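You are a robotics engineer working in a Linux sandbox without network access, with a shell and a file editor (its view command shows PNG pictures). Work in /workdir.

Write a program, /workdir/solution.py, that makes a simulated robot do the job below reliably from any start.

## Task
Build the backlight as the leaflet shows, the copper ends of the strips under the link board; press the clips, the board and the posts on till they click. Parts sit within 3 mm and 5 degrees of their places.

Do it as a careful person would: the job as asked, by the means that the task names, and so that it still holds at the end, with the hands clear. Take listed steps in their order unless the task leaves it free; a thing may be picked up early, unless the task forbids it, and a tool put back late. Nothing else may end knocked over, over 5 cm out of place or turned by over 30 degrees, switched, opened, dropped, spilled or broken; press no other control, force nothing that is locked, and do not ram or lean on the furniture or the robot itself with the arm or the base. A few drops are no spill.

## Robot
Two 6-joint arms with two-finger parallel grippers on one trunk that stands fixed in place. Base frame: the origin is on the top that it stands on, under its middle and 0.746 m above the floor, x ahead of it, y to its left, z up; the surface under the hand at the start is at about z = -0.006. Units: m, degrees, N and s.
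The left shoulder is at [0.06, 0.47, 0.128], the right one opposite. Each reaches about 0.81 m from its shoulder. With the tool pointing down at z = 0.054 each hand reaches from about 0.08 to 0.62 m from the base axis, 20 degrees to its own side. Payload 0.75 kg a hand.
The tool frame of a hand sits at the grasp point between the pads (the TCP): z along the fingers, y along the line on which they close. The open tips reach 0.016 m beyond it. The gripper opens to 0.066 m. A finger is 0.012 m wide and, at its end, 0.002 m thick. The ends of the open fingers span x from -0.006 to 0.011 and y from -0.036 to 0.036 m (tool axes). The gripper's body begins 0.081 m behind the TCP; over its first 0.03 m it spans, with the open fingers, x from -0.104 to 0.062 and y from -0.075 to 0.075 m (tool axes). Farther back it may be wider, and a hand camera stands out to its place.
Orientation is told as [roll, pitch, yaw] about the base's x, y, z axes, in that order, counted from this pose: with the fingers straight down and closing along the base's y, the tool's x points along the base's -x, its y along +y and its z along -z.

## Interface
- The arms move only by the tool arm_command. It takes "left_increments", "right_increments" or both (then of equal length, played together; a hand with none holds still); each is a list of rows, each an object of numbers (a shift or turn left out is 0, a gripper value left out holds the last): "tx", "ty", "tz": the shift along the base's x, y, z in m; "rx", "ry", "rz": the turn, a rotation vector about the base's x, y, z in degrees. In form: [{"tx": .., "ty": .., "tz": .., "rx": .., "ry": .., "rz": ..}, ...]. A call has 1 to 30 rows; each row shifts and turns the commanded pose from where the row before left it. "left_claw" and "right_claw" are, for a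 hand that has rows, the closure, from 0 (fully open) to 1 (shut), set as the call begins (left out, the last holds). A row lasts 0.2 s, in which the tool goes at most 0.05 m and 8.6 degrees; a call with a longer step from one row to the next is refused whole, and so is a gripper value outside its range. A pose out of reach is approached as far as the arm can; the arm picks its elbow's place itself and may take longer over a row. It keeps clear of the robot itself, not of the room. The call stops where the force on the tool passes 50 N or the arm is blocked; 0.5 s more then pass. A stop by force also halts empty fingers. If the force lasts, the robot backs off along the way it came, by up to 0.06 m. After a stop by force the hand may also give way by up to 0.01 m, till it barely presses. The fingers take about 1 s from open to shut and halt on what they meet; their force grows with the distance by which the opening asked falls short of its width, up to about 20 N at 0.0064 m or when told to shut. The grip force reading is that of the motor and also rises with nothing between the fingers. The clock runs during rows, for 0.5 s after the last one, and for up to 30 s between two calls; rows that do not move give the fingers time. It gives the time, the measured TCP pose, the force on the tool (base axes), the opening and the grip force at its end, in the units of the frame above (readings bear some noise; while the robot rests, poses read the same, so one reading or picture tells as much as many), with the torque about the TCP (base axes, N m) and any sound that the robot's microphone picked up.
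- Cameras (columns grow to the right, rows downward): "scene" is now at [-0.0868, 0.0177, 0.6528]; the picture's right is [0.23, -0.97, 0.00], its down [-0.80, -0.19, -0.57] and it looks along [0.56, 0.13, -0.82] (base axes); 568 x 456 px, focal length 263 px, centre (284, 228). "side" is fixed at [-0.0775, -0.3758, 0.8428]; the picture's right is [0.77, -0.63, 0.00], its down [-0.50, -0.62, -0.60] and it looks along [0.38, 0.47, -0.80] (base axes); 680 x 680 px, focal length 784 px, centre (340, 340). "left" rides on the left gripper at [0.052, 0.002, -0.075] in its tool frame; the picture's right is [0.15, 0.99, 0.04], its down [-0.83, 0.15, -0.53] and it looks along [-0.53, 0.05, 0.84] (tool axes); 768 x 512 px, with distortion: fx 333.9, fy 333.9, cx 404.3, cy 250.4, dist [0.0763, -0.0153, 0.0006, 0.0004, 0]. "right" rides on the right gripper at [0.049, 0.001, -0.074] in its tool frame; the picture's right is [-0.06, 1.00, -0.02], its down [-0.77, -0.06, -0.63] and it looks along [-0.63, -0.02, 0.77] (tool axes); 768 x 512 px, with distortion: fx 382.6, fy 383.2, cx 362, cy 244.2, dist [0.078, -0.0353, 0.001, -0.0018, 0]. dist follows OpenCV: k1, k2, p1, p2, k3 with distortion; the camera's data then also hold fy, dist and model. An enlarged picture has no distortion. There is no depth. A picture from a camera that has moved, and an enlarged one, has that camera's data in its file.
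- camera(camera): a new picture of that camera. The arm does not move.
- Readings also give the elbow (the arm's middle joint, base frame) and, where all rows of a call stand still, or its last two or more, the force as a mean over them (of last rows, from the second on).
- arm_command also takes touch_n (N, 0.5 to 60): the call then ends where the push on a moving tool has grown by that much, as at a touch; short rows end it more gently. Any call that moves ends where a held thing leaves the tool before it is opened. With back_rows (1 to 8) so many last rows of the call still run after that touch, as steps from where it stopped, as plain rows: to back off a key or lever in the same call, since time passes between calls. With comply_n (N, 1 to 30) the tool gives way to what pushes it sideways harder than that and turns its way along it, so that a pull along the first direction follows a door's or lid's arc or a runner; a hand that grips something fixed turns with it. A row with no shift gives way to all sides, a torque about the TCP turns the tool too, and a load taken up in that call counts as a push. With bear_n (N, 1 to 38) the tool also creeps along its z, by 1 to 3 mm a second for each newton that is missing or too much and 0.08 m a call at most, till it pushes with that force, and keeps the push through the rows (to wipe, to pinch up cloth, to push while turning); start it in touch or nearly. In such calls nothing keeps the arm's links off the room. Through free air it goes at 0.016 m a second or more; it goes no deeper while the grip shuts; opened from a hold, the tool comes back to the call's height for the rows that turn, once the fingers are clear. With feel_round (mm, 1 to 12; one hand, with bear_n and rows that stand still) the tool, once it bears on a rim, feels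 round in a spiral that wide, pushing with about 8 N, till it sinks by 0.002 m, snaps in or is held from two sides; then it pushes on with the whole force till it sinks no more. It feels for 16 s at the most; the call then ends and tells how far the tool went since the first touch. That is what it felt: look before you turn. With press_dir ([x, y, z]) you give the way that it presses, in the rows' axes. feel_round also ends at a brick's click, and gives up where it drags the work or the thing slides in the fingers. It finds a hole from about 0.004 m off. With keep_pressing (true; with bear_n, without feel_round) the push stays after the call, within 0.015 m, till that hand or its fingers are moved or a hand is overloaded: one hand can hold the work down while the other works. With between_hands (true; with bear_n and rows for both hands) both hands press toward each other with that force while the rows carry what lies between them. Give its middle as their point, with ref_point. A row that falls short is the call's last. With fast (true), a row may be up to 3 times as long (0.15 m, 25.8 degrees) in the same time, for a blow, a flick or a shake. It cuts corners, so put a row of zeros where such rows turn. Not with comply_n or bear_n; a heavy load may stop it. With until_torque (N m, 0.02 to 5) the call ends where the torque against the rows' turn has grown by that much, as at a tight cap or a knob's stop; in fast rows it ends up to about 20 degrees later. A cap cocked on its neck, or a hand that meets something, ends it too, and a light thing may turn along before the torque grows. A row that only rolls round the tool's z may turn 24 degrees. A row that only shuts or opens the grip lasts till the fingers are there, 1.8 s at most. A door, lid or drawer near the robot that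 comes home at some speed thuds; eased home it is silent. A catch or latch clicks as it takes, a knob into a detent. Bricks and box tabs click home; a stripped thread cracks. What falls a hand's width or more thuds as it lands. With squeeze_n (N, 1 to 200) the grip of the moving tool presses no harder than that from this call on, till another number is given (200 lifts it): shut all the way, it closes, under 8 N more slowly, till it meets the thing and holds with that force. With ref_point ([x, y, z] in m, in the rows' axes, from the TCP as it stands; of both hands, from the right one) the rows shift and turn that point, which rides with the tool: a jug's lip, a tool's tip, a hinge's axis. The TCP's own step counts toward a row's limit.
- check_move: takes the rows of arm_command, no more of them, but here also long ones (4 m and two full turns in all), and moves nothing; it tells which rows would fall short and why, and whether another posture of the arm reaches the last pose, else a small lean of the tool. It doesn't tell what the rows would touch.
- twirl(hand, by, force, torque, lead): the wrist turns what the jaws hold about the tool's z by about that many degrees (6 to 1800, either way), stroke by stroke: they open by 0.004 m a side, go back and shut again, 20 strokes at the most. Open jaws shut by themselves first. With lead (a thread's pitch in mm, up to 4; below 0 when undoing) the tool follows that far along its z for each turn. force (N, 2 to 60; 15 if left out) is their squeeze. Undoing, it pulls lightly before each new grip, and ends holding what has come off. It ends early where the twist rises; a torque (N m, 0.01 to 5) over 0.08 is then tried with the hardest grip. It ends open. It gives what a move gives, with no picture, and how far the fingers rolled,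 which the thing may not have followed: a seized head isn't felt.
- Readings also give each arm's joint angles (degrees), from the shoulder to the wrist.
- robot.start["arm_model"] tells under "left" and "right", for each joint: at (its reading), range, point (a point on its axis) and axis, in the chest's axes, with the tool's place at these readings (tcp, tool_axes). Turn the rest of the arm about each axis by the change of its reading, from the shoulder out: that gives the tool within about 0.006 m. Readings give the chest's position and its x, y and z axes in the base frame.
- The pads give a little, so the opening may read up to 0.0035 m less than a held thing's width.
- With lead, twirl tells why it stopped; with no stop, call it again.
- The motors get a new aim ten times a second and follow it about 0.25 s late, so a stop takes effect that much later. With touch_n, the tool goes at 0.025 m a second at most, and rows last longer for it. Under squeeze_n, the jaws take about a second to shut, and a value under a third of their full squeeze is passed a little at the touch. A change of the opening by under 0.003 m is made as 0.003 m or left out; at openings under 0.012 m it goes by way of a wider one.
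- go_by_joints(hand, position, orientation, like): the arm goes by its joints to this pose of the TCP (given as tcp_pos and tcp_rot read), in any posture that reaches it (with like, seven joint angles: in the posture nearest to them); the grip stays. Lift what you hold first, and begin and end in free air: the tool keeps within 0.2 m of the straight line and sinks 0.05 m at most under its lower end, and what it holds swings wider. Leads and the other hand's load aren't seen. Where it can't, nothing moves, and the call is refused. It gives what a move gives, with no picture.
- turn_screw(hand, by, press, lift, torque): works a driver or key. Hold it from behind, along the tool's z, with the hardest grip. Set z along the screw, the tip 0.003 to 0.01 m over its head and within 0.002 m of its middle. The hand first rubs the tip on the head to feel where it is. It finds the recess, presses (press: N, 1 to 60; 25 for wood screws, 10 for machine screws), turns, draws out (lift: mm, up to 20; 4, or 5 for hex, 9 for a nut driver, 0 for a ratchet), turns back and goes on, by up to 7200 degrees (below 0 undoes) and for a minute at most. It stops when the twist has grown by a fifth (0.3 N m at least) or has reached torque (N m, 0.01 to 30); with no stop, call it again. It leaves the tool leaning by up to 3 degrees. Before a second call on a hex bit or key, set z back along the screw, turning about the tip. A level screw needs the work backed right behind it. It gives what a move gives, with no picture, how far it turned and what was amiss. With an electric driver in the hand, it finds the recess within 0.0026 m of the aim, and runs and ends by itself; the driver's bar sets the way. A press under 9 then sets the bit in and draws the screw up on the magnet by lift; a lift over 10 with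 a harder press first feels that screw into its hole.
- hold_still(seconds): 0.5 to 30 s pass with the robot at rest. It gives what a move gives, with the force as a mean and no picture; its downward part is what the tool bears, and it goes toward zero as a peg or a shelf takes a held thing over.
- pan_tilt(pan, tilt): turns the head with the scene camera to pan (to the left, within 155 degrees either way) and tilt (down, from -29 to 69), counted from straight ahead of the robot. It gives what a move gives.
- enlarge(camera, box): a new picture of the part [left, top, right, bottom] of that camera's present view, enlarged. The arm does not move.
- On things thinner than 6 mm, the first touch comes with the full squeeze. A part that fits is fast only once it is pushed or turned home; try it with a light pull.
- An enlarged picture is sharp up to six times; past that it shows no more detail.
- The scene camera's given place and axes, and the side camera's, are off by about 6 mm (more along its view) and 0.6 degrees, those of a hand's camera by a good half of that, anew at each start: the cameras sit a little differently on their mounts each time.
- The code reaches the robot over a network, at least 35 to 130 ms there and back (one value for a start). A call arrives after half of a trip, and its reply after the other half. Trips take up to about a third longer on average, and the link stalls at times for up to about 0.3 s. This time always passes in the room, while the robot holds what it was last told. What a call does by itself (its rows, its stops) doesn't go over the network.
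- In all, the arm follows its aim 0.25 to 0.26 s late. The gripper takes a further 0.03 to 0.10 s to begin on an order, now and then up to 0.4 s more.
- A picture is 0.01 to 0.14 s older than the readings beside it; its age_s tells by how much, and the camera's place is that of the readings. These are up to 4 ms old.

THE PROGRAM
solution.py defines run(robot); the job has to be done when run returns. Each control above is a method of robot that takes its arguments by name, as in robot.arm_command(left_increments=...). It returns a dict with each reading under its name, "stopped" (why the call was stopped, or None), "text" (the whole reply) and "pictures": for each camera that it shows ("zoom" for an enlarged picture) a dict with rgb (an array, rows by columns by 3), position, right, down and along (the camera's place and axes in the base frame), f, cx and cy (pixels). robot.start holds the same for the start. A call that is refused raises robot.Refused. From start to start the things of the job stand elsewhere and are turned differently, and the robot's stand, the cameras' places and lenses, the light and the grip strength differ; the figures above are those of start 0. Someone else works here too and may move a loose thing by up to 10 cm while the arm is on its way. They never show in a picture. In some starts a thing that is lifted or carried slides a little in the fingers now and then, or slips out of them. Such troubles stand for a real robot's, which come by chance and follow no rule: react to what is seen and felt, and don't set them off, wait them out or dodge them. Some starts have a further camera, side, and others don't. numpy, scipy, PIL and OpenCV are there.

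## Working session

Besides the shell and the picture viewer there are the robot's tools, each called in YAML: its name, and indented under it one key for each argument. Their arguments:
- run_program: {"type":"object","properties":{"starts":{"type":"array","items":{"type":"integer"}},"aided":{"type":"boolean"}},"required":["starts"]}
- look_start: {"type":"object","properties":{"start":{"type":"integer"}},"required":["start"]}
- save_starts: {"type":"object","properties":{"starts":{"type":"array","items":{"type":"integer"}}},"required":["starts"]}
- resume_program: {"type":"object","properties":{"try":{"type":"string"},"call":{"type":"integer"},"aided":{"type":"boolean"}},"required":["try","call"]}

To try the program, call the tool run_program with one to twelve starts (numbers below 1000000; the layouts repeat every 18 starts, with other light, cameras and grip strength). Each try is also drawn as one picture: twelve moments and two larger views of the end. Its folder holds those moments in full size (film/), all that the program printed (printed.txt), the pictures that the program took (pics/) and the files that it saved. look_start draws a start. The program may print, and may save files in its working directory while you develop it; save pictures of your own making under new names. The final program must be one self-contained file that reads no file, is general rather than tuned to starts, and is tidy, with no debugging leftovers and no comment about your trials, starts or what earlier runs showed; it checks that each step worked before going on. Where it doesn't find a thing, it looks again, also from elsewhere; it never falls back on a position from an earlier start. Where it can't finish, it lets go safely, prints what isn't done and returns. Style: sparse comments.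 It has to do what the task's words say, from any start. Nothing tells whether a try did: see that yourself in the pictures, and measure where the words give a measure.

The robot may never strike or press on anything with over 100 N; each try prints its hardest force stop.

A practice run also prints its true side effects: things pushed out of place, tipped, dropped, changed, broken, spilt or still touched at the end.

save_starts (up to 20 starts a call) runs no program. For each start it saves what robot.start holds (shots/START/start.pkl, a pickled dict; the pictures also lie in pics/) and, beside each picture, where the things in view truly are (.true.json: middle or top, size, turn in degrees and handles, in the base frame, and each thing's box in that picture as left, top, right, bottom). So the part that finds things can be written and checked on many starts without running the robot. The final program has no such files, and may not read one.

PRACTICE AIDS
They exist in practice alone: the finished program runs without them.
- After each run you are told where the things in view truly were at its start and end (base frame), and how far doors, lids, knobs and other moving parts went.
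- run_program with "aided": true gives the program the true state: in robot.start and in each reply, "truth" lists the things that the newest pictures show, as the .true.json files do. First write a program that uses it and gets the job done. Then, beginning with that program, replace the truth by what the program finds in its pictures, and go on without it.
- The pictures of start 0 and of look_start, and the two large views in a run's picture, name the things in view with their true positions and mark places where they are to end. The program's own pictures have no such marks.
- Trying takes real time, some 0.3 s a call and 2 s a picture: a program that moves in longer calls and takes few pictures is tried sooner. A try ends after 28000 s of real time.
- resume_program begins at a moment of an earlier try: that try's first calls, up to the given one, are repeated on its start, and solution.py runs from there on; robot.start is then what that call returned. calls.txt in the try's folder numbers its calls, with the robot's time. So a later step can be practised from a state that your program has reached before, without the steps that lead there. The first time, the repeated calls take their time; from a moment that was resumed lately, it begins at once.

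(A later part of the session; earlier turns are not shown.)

```bash
cd /workdir && cat src/g_job.py exp/log.py exp/e7.py build.py dev.py
```

```text
from f_plan import *
# ---------------------------------------------------------------- the job

CRUISE = TABLE + 50 * MM


def reaches(view, T, *millimetres):
    return [int(max(3, m * MM * view.resolution(T[:3, 3]))) for m in millimetres]


def spun(kind, T, angle):
    """T turned about the vertical through the part's handle."""
    middle = apply(T, kind.handle)
    return pose(middle, turn(0, 0, angle)) @ pose(-middle) @ T


class Job:
    def __init__(self, robot):
        self.arms = [Arm(robot, "left"), Arm(robot, "right")]
        self.bench = Bench(robot, self.arms)

    @property
    def pan(self):
        return self.bench.pan

    def go_home(self, arm):
        if norm(offset(arm.tool, arm.home)[:3]) > 30 * MM:
            self.fly(arm, arm.home)

    def fly(self, arm, goal):
        """Up, across and down, as low as is safe and round the tall things."""
        if goal is not arm.home:
            self.go_home(self.arms[arm is self.arms[0]])
        boxes = BODY + [np.vstack(fingers(arm.width, 0))] + ([apply(arm.held, arm.load.kind.corners)] if arm.load else [])
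        obstacles = self.bench.obstacles(arm.load)
        tall = obstacles[obstacles[:, 2] > CRUISE - 8 * MM]

        def stages(*stops):
            return [arm.pose_at(along(t)) for along in (arm.path(arm.angles(a), b) for a, b in zip(stops, stops[1:]))
                    for t in np.linspace(0, 1, 16)]

        def lifted(T, poses):
            return raised(T, max(0, CRUISE - T[2, 3] - min((np.vstack(boxes) @ P[2, :3]).min() for P in poses)))

        def room(route):
            return min(box_gap(apply(inv(T), tall), box) for T in stages(*route) for box in boxes)

        sweep = stages(arm.tool, goal)
        first, last = lifted(arm.tool, sweep), lifted(goal, sweep)
        routes = [[first, last]]
        side = np.sign(arm.kin.shoulder[1])
        for x, y in itertools.product((0.3, 0.25, 0.35), (0.15, 0.25)):
            via = vec(x, side * y, min(first[2, 3], last[2, 3]))
            routes.append([first, pose(via, first), pose(via, last), last])
        enough = min(20 * MM, room([first, first]) - 2 * MM, room([last, last]) - 2 * MM)
        route = next((route for route in routes if room(route) >= enough), None) or max(routes, key=room)
        stops = [arm.tool] + route + [goal]
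        arm.travel(*[b for a, b in zip(stops, stops[1:]) if norm(offset(a, b)) > 1e-6])

    def sight(self, arm):
        """Where the tool truly is, going by the pan."""
        T = self.pan.locate(arm.look(), 12 * DEG, freedom(20, 20, 20, 4, 4, 4))
        return None if T is None else self.pan.T @ inv(T) @ arm.tool

    def overlook(self, arm, yaw, pitch, height):
        """A pose from which the hand's camera has the pan in view."""
        centre = self.pan.T[:3, 3]
        R = attitude(heading(centre - arm.kin.shoulder) + yaw * DEG, pitch * DEG)
        T = pose(centre + height * UP - 0.7 * height * (R @ arm.camera[:3, 2]) * vec(1, 1, 0), R)
        back = unit((arm.kin.shoulder + vec(0.12, 0, 0) - centre) * vec(1, 1, 0))
        poses = (pose(T[:3, 3] + distance * back, R) for distance in np.arange(0, 0.25, 0.01))
        return next((T for T in poses if strain(arm, T) < 3 and body_gap(T, self.bench.furniture) > 35 * MM), None)

    def measure_size(self, arm):
        """With the fingertips on the pan's floor, the camera's height and so the pan's size are known."""
        planner = Planner(self.bench, self.arms, Part(self.pan.kinds[0], self.pan.T), self.pan.seats[0])
        poses = [self.pan.T @ pose((0, 0, 16 * MM), attitude(yaw)) for yaw in (0, np.pi)]
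        touch = min(poses, key=lambda T: strain(arm, T) + abs(arm.angles(T)[5]))
        self.fly(arm, raised(touch, 15 * MM))
        arm.settle(raised(touch, 15 * MM), across=2 * MM, height=3 * MM)
        arm.travel(raised(touch, -4 * MM), speed=5 * MM)
        arm.bear(4)
        tool = self.sight(arm)
        arm.travel(raised(touch, 50 * MM))
        if tool is not None:
            tips, camera = apply(tool, np.vstack(fingers(arm.width, 0)))[:, 2].min(), (tool @ arm.camera)[2, 3]
            self.bench.pan = Pan(self.pan.scale * (camera - tips) / (camera - self.pan.T[2, 3]), self.pan.T)

    def calibrate(self):
        for arm in self.arms:
            arm.travel(arm.home)
        self.bench.aim()
        self.bench.find_pan(measure=True)
        self.bench.find_furniture()
        for arm in self.arms:
            self.fly(arm, self.overlook(arm, 0, 0, 0.13))
            arm.find_own_fingers()
            if arm is self.arms[0]:
                arm.learn(self.sight(arm))
                self.measure_size(arm)
                arm.sightings.clear()
            for yaw, pitch, height in ((0, 0, 0.09), (70, 30, 0.12), (70, -25, 0.12), (-70, 0, 0.13), (-70, 30, 0.12), (0, 0, 0.15)):
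                T = self.overlook(arm, yaw, pitch, height)
                if T is not None:
                    self.fly(arm, T)
                    T = self.sight(arm)
                if T is not None:
                    arm.learn(T)

    def inspect(self, arm, part):
        """Finds a part exactly, from just above it."""
        kind = part.kind
        view = arm.look(part.middle + block((-40, 40), (-40, 40), [0]) if kind.round else None)
        spins = np.arange(-3, 3.1, 1) if not kind.round else (-7, 0, 7) if posture(part.T) == LYING else (0,)
        score, T = search(view, kind.looks, [spun(kind, part.T, a * DEG) for a in spins], 14 * MM)[0]
        if kind.round and score < 0.65:
            level = self.bench.level(part.middle)
            score, T = search(view, kind.looks, [kind.resting(R, part.middle, level) for R in kind.attitudes(YAWS)], 20 * MM)[0]
        if not kind.is_at(view, T, score):
            raise Setback(f"the {kind.name} is not where it was seen")
        part.T, share = fit_outline(view, T, kind.looks, freedom(3, 3, 1, 0.3, 0.3, 5), reaches(view, T, 2.5, 1.5, 1, 0.6, 0.6))

    def pick(self, arm, part, take):
        kind, planned = part.kind, part.T
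        grasp = inv(planned) @ take
        width = jaw_width(kind, planned, take)
        arm.grip(width + (JAW_ROOM if kind.round else 30 * MM))
        self.fly(arm, backed(take, 32 * MM))
        self.inspect(arm, part)
        if part.T[:3, 2] @ planned[:3, 2] < np.cos(20 * DEG):
            return False
        take = part.T @ grasp
        if not kind.round:
            arm.grip(width + JAW_ROOM)
        arm.travel(backed(take, 13 * MM), speed=10 * MM)
        arm.settle(backed(take, 13 * MM), across=1.5 * MM, height=3 * MM, tilt=1.5 * DEG)
        arm.settle(take, across=1 * MM, height=0.8 * MM, yaw=1 * DEG, tilt=3 * DEG)
        missed = offset(inv(arm.tool) @ part.T, inv(grasp))
        arm.grip(0)
        if not width - 6 * MM < arm.width < width + 2 * MM:
            raise Setback(f"the fingers did not get the {kind.name}")
        arm.load, arm.held = part, nudged(inv(grasp), missed * vec(1, 0, 1, 0, 1, 0))
        return True

    def let_go(self, arm):
        arm.grip(arm.width + JAW_ROOM + 2 * MM)
        arm.load = None
        arm.travel(raised(backed(arm.tool, 15 * MM), 15 * MM), speed=10 * MM)

    def set_down(self, arm, put):
        self.fly(arm, raised(put, 10 * MM))
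        arm.settle(raised(put, 6 * MM), across=3 * MM, height=3 * MM, yaw=3 * DEG)
        arm.creep(np.r_[0, 0, put[2, 3] - arm.tool[2, 3] - 1 * MM, 0, 0, 0], [1, 3, 4, 5], [0, 1, 2, 5])
        arm.look(apply(arm.tool, block((-30, 30), (-30, 30), [10])))
        self.let_go(arm)
        arm.look()

    def aim(self, arm, place):
        """Measures the part in the hand and the pins under it; gives the tool's pose with the part on its seat."""
        kind = arm.load.kind
        view = arm.look((self.pan.T @ place)[:3, 3] + block((-30, 30), (-30, 30), (0, 30)) if kind.round else None)
        T = arm.tool @ arm.held
        score, found = search(view, kind.looks, [T], 5 * MM)[0]
        T, share = fit_outline(view, found, kind.looks, freedom(1, 1, 0.5, 0.5, 0.5, 0.5), reaches(view, T, 1.5, 1, 0.6, 0.6), T)
        view.hide(T, kind.solids, 3)
        pan, found = fit_marks(view, self.pan.T, self.pan.marks, self.pan.landmarks(view), freedom(4, 4, 0.7, 0.2, 0.2, 0.7), vec(10, 6, 3, 2) * MM)
        if not found.any():
            raise Setback("the pins are not where they were")
        return pan @ place @ inv(arm.held)

    def fit(self, arm, seat, place):
        kind = seat.kind
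        put = self.pan.T @ place @ inv(arm.held)
        hover = raised(put, kind.stroke + 7 * MM) @ pose((-8 * MM * kind.round, 0, 0))
        self.fly(arm, hover)
        arm.settle(hover, across=2 * MM, height=2 * MM, tilt=1 * DEG)
        put = self.aim(arm, place)
        arm.settle(raised(put, kind.stroke + 2 * MM), across=0.4 * MM, height=1 * MM, yaw=(2 if kind.round else 0.25) * DEG)
        say('over', arm, put)
        arm.look(apply(arm.tool, block((-30, 30), (-30, 30), [10])) if kind.round else None)
        for depth in (kind.stroke - 3 * MM, 0, 0):
            arm.creep(offset(raised(put, depth), arm.tool), [1, 3, 4, 5], [0, 1, 2, 5])
            say('down', arm, put)
        clicks = arm.clicks
        for force in (4,) if kind.name == "strip" else (4, 10, 16, 22, 28):
            arm.bear(force)
            say('bear %d' % force, arm, put)
            if arm.clicks > clicks:
                break
        arm.look(apply(arm.tool, block((-30, 30), (-30, 30), [10])) if kind.round else None)
        arm.bear(0)
        self.let_go(arm)
        arm.look()
        seat.filled = True

    def advance(self, kind):
        """Takes one more part of this kind to its seat."""
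        seat = self.pan.open_seats(kind)[0]
        if not self.bench.of_kind(kind):
            raise Setback(f"no loose {kind.name} is to be seen")
        part = self.bench.of_kind(kind)[0]
        for _ in range(6):
            move = Planner(self.bench, self.arms, part, seat).next_move()
            landing = move.put @ inv(move.take) @ part.T
            if not self.pick(move.arm, part, move.take):
                continue
            if move.result is None:
                self.fit(move.arm, seat, inv(self.pan.T) @ landing)
                self.bench.loose.remove(part)
                return
            self.set_down(move.arm, landing @ inv(move.arm.held))
            part.T = move.result

    def take_stock(self):
        for arm in self.arms:
            if arm.load:
                self.let_go(arm)
            self.go_home(arm)
        self.bench.survey()
import pickle,time,traceback,os,sys
np.set_printoptions(linewidth=200,formatter={'float':lambda x:'%.1f'%x})
_LOG=open('log.txt','w',buffering=1)
class S: t=0;n=0;job=None;view=None;stack=[];truth=None
def P(*a): print('%4d %3d'%(S.t,S.n),*a,file=_LOG)
def fmt(e): return '%s%s'%(e[:3]/MM,e[3:]/DEG)
def say(tag,arm,put): P('  ',tag,fmt(offset(arm.tool,put)),'F',arm.force,'w%.1f'%(arm.width/MM),'lead',arm.lead/DEG,'clicks',arm.clicks)
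_REC=open('rec.pkl','wb')
def rec(**k): pickle.dump(dict(k,n=S.n,t=S.t,where=list(S.stack)),_REC);_REC.flush()
class Spy:
    def __init__(s,r): s.r=r;s.start=r.start;s.Refused=r.Refused
    def __getattr__(s,name):
        def f(**k):
            r=getattr(s.r,name)(**k);S.n+=1;S.t=r.get('t',S.t)
            if r.get('truth'): rec(what='truth',truth=r['truth'])
            extra=[l for l in r['text'].split('\n') if not l.startswith(('t:','left_','right_','chest','head'))]
            if name=='arm_command':
                if extra: P('   TEXT',extra)
                rec(what='cmd',k=k,r={a:b for a,b in r.items() if a not in('text','pictures','truth')})
            return r
        return f
def wrap_fn(owner,name,after=None,before=None):
    f=owner[name] if isinstance(owner,dict) else getattr(owner,name)
    def g(*a,**k):
        if before: before(*a,**k)
        S.stack.append(name)
        try: r=f(*a,**k)
        finally: S.stack.pop()
        if after: after(r,*a,**k)
        return r
    if isinstance(owner,dict): owner[name]=g
    else: setattr(owner,name,g)
def _kind(looks): return next((k.name for k in S.job.pan.kinds if k.looks[0].solids is looks[0].solids),'x')
def _search(r,view,looks,poses,radius):
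    if 'survey' not in S.stack: P('   search',_kind(looks),'%.2f'%r[0][0],fmt(offset(r[0][1],poses[len(poses)//2])))
def _fit(r,view,T,looks,fr,re,expected=None):
    E=T if expected is None else expected;e=offset(r[0],E);A=min(S.job.arms,key=lambda a:norm(a.tool[:3,3]-view.T[:3,3]));R=A.tool[:3,:3].T
    P('   outline',_kind(looks),'%.2f'%r[1],'tool axes',fmt(np.r_[R@e[:3],R@e[3:]]))
    rec(what='outline',kind=_kind(looks),cam=view.T,T=r[0],T0=E,scale=S.job.pan.scale,tool=A.tool,w=A.width,pan=S.job.pan.T)
def _marks(r,view,T,*a): P('   marks',r[1].sum(),fmt(offset(r[0],T)))
def _look(v,arm,*a): rec(what='look',arm=arm.name,cam=v.T,tool=arm.tool,w=arm.width,pan=S.job.pan.T,scale=S.job.pan.scale,held=arm.held,kind=arm.load and arm.load.kind.name,filled=[s.filled for s in S.job.pan.seats])
def _view(v,b,*a): rec(what='scene',cam=v.T,pan=b.pan.T,scale=b.pan.scale,filled=[s.filled for s in b.pan.seats],lift=b.lift.copy())
def _settle(r,arm,goal,**k): P('   settled',S.n-S.n0,fmt(offset(arm.tool,goal)))
wrap_fn(globals(),'search',_search);wrap_fn(globals(),'fit_outline',_fit);wrap_fn(globals(),'fit_marks',_marks)
wrap_fn(Arm,'look',_look);wrap_fn(Bench,'view',_view);wrap_fn(Arm,'settle',_settle,lambda *a,**k:setattr(S,'n0',S.n))
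wrap_fn(Arm,'bear',lambda r,a,f:rec(what='bear',q=a.q,lead=a.lead,F=a.force,J=a.jacobian()))
wrap_fn(Arm,'creep');wrap_fn(Arm,'travel')
wrap_fn(Arm,'learn',lambda r,a,T:P('   learn',a.name,a.errors[:6]/DEG,a.errors[6:12]/MM,'res',fmt(offset(T,a.tool))))
wrap_fn(Bench,'survey',lambda r,b,*a,**k:P('SURVEY scale %.3f'%b.pan.scale,b.pan.T[:2,3]/MM,*['%s%d(%d,%d)%d'%(p.kind.name[0],posture(p.T),*p.middle[:2]/MM,p.score*100) for p in b.loose]))
wrap_fn(Planner,'next_move',lambda m,p:P('MOVE',p.kind.name,posture(p.T),m.arm.name,'cost %.1f'%m.cost,'take',m.take[:2,3]/MM,'lean %d'%(180-lean(m.take)/DEG),'seat' if m.result is None else 'put',m.put[:2,3]/MM,'lean %d'%(180-lean(m.put)/DEG)))
wrap_fn(Job,'pick',lambda r,j,a,*k:P('  picked',r,'w %.1f'%(a.width/MM)))
for _n in [n for n,v in vars(Job).items() if callable(v) and n not in('pick','__init__')]: wrap_fn(Job,_n)
_init=Setback.__init__
def _sb(self,*a): _init(self,*a);P('SETBACK',*a,S.stack)
Setback.__init__=_sb
_ji=Job.__init__
def _j(self,robot): S.job=self;_ji(self,Spy(robot))
Job.__init__=_j
def run(robot):
    job=Job(robot)
    try:
        job.calibrate();job.take_stock()
        for kind,n in zip(job.pan.kinds,(3,2,1,2)):
            for _ in range(n):
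                try: job.advance(kind)
                except Setback: job.take_stock()
        job.take_stock()
    except Exception: P(traceback.format_exc())
    print(' '*2500)
import sys,re,glob
# build.py [extra files]: concatenates src/*.py (+ extras) into solution.py
out=[]
for f in sorted(glob.glob('src/*.py'))+sys.argv[1:]:
    t=re.sub(r'^from [a-z]_\w+ import \*\n','',open(f).read(),flags=re.M)
    out.append(t.strip('\n')+'\n')
open('solution.py','w').write('\n\n'.join(out))
compile(open('solution.py').read(),'solution.py','exec')
import sys,pickle,time,glob,importlib
sys.path.insert(0,'/workdir/src')
for f in sorted(glob.glob('/workdir/src/*.py')): globals().update({k:v for k,v in vars(importlib.import_module(f.split('/')[-1][:-3])).items() if not k.startswith('__')})
np.set_printoptions(linewidth=200,formatter={'float':lambda x:'%5.1f'%x})
def draw(im,v,T,looks,col=(0,0,255),k=1):
    for l in looks:
        p,n=outline(v,T,l,3/k,False)
        for u in v.project(apply(T,p)):
            x,y=np.round((u+.5)*k-.5).astype(int)
            if 0<=x<im.shape[1] and 0<=y<im.shape[0]: im[y,x]=col
def sheet(ims,cols,out='/workdir/v/a.png',sc=1):
    h=max(i.shape[0] for i in ims);w=max(i.shape[1] for i in ims)
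    G=np.zeros(((len(ims)+cols-1)//cols*h,cols*w,3),np.uint8)
    for k,i in enumerate(ims): G[k//cols*h:k//cols*h+i.shape[0],k%cols*w:k%cols*w+i.shape[1]]=i
    cv2.imwrite(out,cv2.resize(G,None,fx=sc,fy=sc,interpolation=cv2.INTER_AREA))
class Fake:
    def __init__(s,start,pics): s.start=pickle.load(open(f'/workdir/shots/{start}/start.pkl','rb'));s.pics=pics
    def enlarge(s,**k): return dict(pictures=dict(zoom=s.pics.pop(0)))
def surveyed(s,run=9):
    D=pickle.load(open(f'/workdir/runs/{run:03d}_start{s}/log.pkl','rb'));P=[e['pic'] for e in D['log'][:5]]
    r=Fake(s,[P[i] for i in(4,4,1,2,4,3)]);arms=[Arm(r,'left'),Arm(r,'right')];B=Bench(r,arms);B.wide=View(P[0])
    B.find_pan(True);B.survey();return B,arms,D
```

```bash
cd /workdir && cat runs/010_start2/log.txt | cut -c1-220 | head -70
```

```text
   3   1    TEXT ["left joints allow a turn about the tool's z of: [160.0, -190.0]"]
   7   2    TEXT ["right joints allow a turn about the tool's z of: [190.0, -160.0]"]
   8   5    marks 13 [-0.2 -0.1 2.1][-0.0 0.0 -0.0]
  12   7    TEXT ["left joints allow a turn about the tool's z of: [170.0, -170.0]"]
  12   8    outline x 0.98 tool axes [2.3 0.4 4.7][-0.1 0.2 -0.1]
  12   9    marks 11 [0.3 -0.0 1.7][1.1 -2.1 0.0]
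  12   9    learn left [0.1 0.1 0.1 -2.5 -0.0 -1.6] [-0.4 1.1 -6.1 0.0 0.0 0.1] res [-0.0 0.0 -0.0][-0.0 0.0 0.0]
  15  10    TEXT ["left joints allow a turn about the tool's z of: [230.0, -110.0]"]
  15  10    settled 0 [1.0 1.1 -2.9][1.2 -0.6 -0.0]
  17  11    TEXT ["left joints allow a turn about the tool's z of: [230.0, -120.0]"]
  19  12    TEXT ["left joints allow a turn about the tool's z of: [230.0, -120.0]"]
  19  13    marks 2 [-0.4 -1.4 1.6][-0.3 -1.4 1.5]
  20  14    TEXT ["left joints allow a turn about the tool's z of: [230.0, -120.0]"]
  24  15    TEXT ["left joints allow a turn about the tool's z of: [170.0, -170.0]"]
  24  16    marks 5 [1.3 0.7 2.1][-0.2 0.3 -0.7]
  28  17    TEXT ["left joints allow a turn about the tool's z of: [230.0, -110.0]"]
  28  18    marks 11 [-0.6 0.2 1.0][-0.1 -0.2 -0.2]
  28  18    learn left [-0.1 0.4 -0.0 -2.5 -0.1 -1.6] [17.0 -92.1 -3.8 -0.1 -0.3 -0.0] res [0.1 -0.1 -0.0][0.0 0.0 -0.0]
  31  19    TEXT ["left joints allow a turn about the tool's z of: [270.0, -70.0]"]
  31  20    marks 11 [-0.3 -0.4 -2.5][-0.3 0.1 0.1]
  31  20    learn left [0.3 0.2 -0.1 -2.4 0.4 -1.4] [15.5 -94.8 -6.0 0.2 -0.3 0.4] res [0.1 -0.2 -0.1][0.0 0.0 0.0]
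  37  21    TEXT ["left joints allow a turn about the tool's z of: [80.0, -260.0]"]
  37  22    marks 11 [-0.3 -0.4 1.9][-0.0 -0.2 -0.0]
  37  22    learn left [0.4 0.1 -0.0 -2.4 0.4 -1.3] [15.1 -95.8 -6.5 -0.2 -0.3 0.2] res [-0.1 -0.0 -0.3][-0.0 0.0 -0.0]
  40  23    TEXT ["left joints allow a turn about the tool's z of: [110.0, -230.0]"]
  40  24    marks 10 [0.1 0.0 2.0][0.3 -0.0 0.0]
  40  24    learn left [0.4 0.1 0.0 -2.4 0.4 -1.3] [15.3 -95.8 -6.2 -0.1 -0.2 0.5] res [0.4 0.0 0.0][-0.2 0.0 -0.0]
  44  25    TEXT ["left joints allow a turn about the tool's z of: [160.0, -180.0]"]
  44  26    marks 11 [0.1 -0.0 1.6][0.3 0.1 -0.0]
  44  26    learn left [0.4 -0.0 0.1 -2.4 0.4 -1.3] [15.4 -96.2 -6.9 0.0 -0.2 0.3] res [-0.2 0.4 -0.4][-0.2 -0.0 0.1]
  47  27    TEXT ["left joints allow a turn about the tool's z of: [130.0, -210.0]"]
  52  28    TEXT ["right joints allow a turn about the tool's z of: [170.0, -170.0]"]
  52  29    outline x 0.89 tool axes [-4.4 1.3 -3.0][0.1 0.1 0.3]
  53  30    TEXT ["right joints allow a turn about the tool's z of: [170.0, -170.0]"]
  53  31    marks 10 [0.0 0.0 -3.0][-0.1 0.1 0.1]
  53  31    learn right [-0.8 0.1 0.1 -0.1 -0.2 -0.9] [3.0 -94.8 -10.1 0.3 -0.2 0.1] res [0.0 -0.1 -0.0][0.1 0.0 0.0]
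  57  32    TEXT ["right joints allow a turn about the tool's z of: [240.0, -110.0]"]
  57  33    marks 2 [-0.1 -0.0 -3.0][0.1 0.1 0.0]
  61  34    TEXT ["right joints allow a turn about the tool's z of: [250.0, -90.0]"]
  61  35    marks 12 [-1.2 0.5 0.8][-0.2 0.0 -0.4]
  61  35    learn right [-0.7 0.3 0.3 0.2 -0.6 -0.8] [4.3 -96.8 -7.1 -0.1 -0.4 0.3] res [0.1 0.1 0.7][-0.1 -0.0 -0.0]
  67  36    TEXT ["right joints allow a turn about the tool's z of: [90.0, -250.0]"]
  67  37    marks 6 [-0.3 -0.6 -2.6][-0.3 0.2 -0.1]
  67  37    learn right [-0.6 0.3 0.2 0.2 -0.8 -0.7] [4.9 -98.0 -7.6 -0.1 -0.5 0.2] res [-0.2 0.0 -1.8][0.1 -0.1 0.1]
  69  38    TEXT ["right joints allow a turn about the tool's z of: [100.0, -240.0]"]
  69  39    marks 4 [3.0 -9.9 7.4][-2.4 -1.5 -2.5]
  73  40    TEXT ["right joints allow a turn about the tool's z of: [170.0, -170.0]"]
  73  41    marks 11 [-0.5 -0.5 -1.9][-0.0 0.1 -0.1]
  73  41    learn right [-0.4 0.2 0.3 0.2 -0.8 -0.6] [6.5 -98.4 -8.7 0.0 -0.3 0.4] res [-0.4 -0.3 -0.4][-0.0 -0.1 0.1]
  76  42    TEXT ["right joints allow a turn about the tool's z of: [160.0, -190.0]"]
  76  43    marks 13 [-0.2 -0.1 2.1][-0.0 0.0 0.0]
  76  47 SURVEY scale 0.931 [290.1 201.5] s0(352,379)89 s0(338,425)88 s0(296,494)88 b1(332,-247)58 c0(341,-104)82 c0(319,-141)81 c0(260,-114)81 c0(243,-161)81 p0(376,-197)81 c0(232,-54)80 c0(221,-199)79 p1(427,-203)78 p0
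  76  47 MOVE strip 0 left cost 0.2 take [355.1 379.9] lean 0 seat [304.0 140.4] lean 0
  81  48    TEXT ["left joints allow a turn about the tool's z of: [130.0, -210.0]"]
  84  49    TEXT ["left joints allow a turn about the tool's z of: [170.0, -170.0]"]
  84  50    search strip 0.05 [-13.0 2.3 0.0][0.0 0.0 -2.0]
  84  50 SETBACK the strip is not where it was seen ['advance', 'pick', 'inspect']
  87  51    TEXT ["left joints allow a turn about the tool's z of: [130.0, -210.0]"]
  87  52    marks 13 [0.1 0.2 1.4][-0.0 0.0 0.0]
  87  56 SURVEY scale 0.931 [290.0 201.5] s0(351,379)89 s0(338,425)88 s0(296,493)88 b1(332,-247)58 c0(341,-103)82 c0(319,-141)81 c0(260,-114)81 p0(376,-197)81 c0(242,-161)81 c0(232,-54)80 c0(221,-199)78 p1(427,-203)78 p1
  87  56 MOVE strip 0 left cost 0.2 take [355.0 379.8] lean 0 seat [304.0 140.4] lean 0
  91  57    TEXT ["left joints allow a turn about the tool's z of: [130.0, -210.0]"]
  94  58    TEXT ["left joints allow a turn about the tool's z of: [170.0, -170.0]"]
  94  59    search strip 0.02 [-13.0 2.3 0.0][0.0 0.0 -2.0]
  94  59 SETBACK the strip is not where it was seen ['advance', 'pick', 'inspect']
  98  60    TEXT ["left joints allow a turn about the tool's z of: [130.0, -210.0]"]
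  98  61    marks 13 [0.2 0.3 1.0][-0.0 0.0 0.0]
  98  65 SURVEY scale 0.931 [290.0 201.5] s0(352,379)89 s0(338,425)88 s0(296,493)88 b1(332,-247)58 c0(341,-103)82 c0(319,-141)81 p0(376,-197)81 c0(260,-114)81 c0(243,-161)81 c0(232,-54)80 c0(221,-199)78 p1(427,-203)78 p0
  98  65 MOVE strip 0 left cost 0.2 take [355.0 379.8] lean 0 seat [304.0 140.4] lean 0
 102  66    TEXT ["left joints allow a turn about the tool's z of: [130.0, -210.0]"]
```

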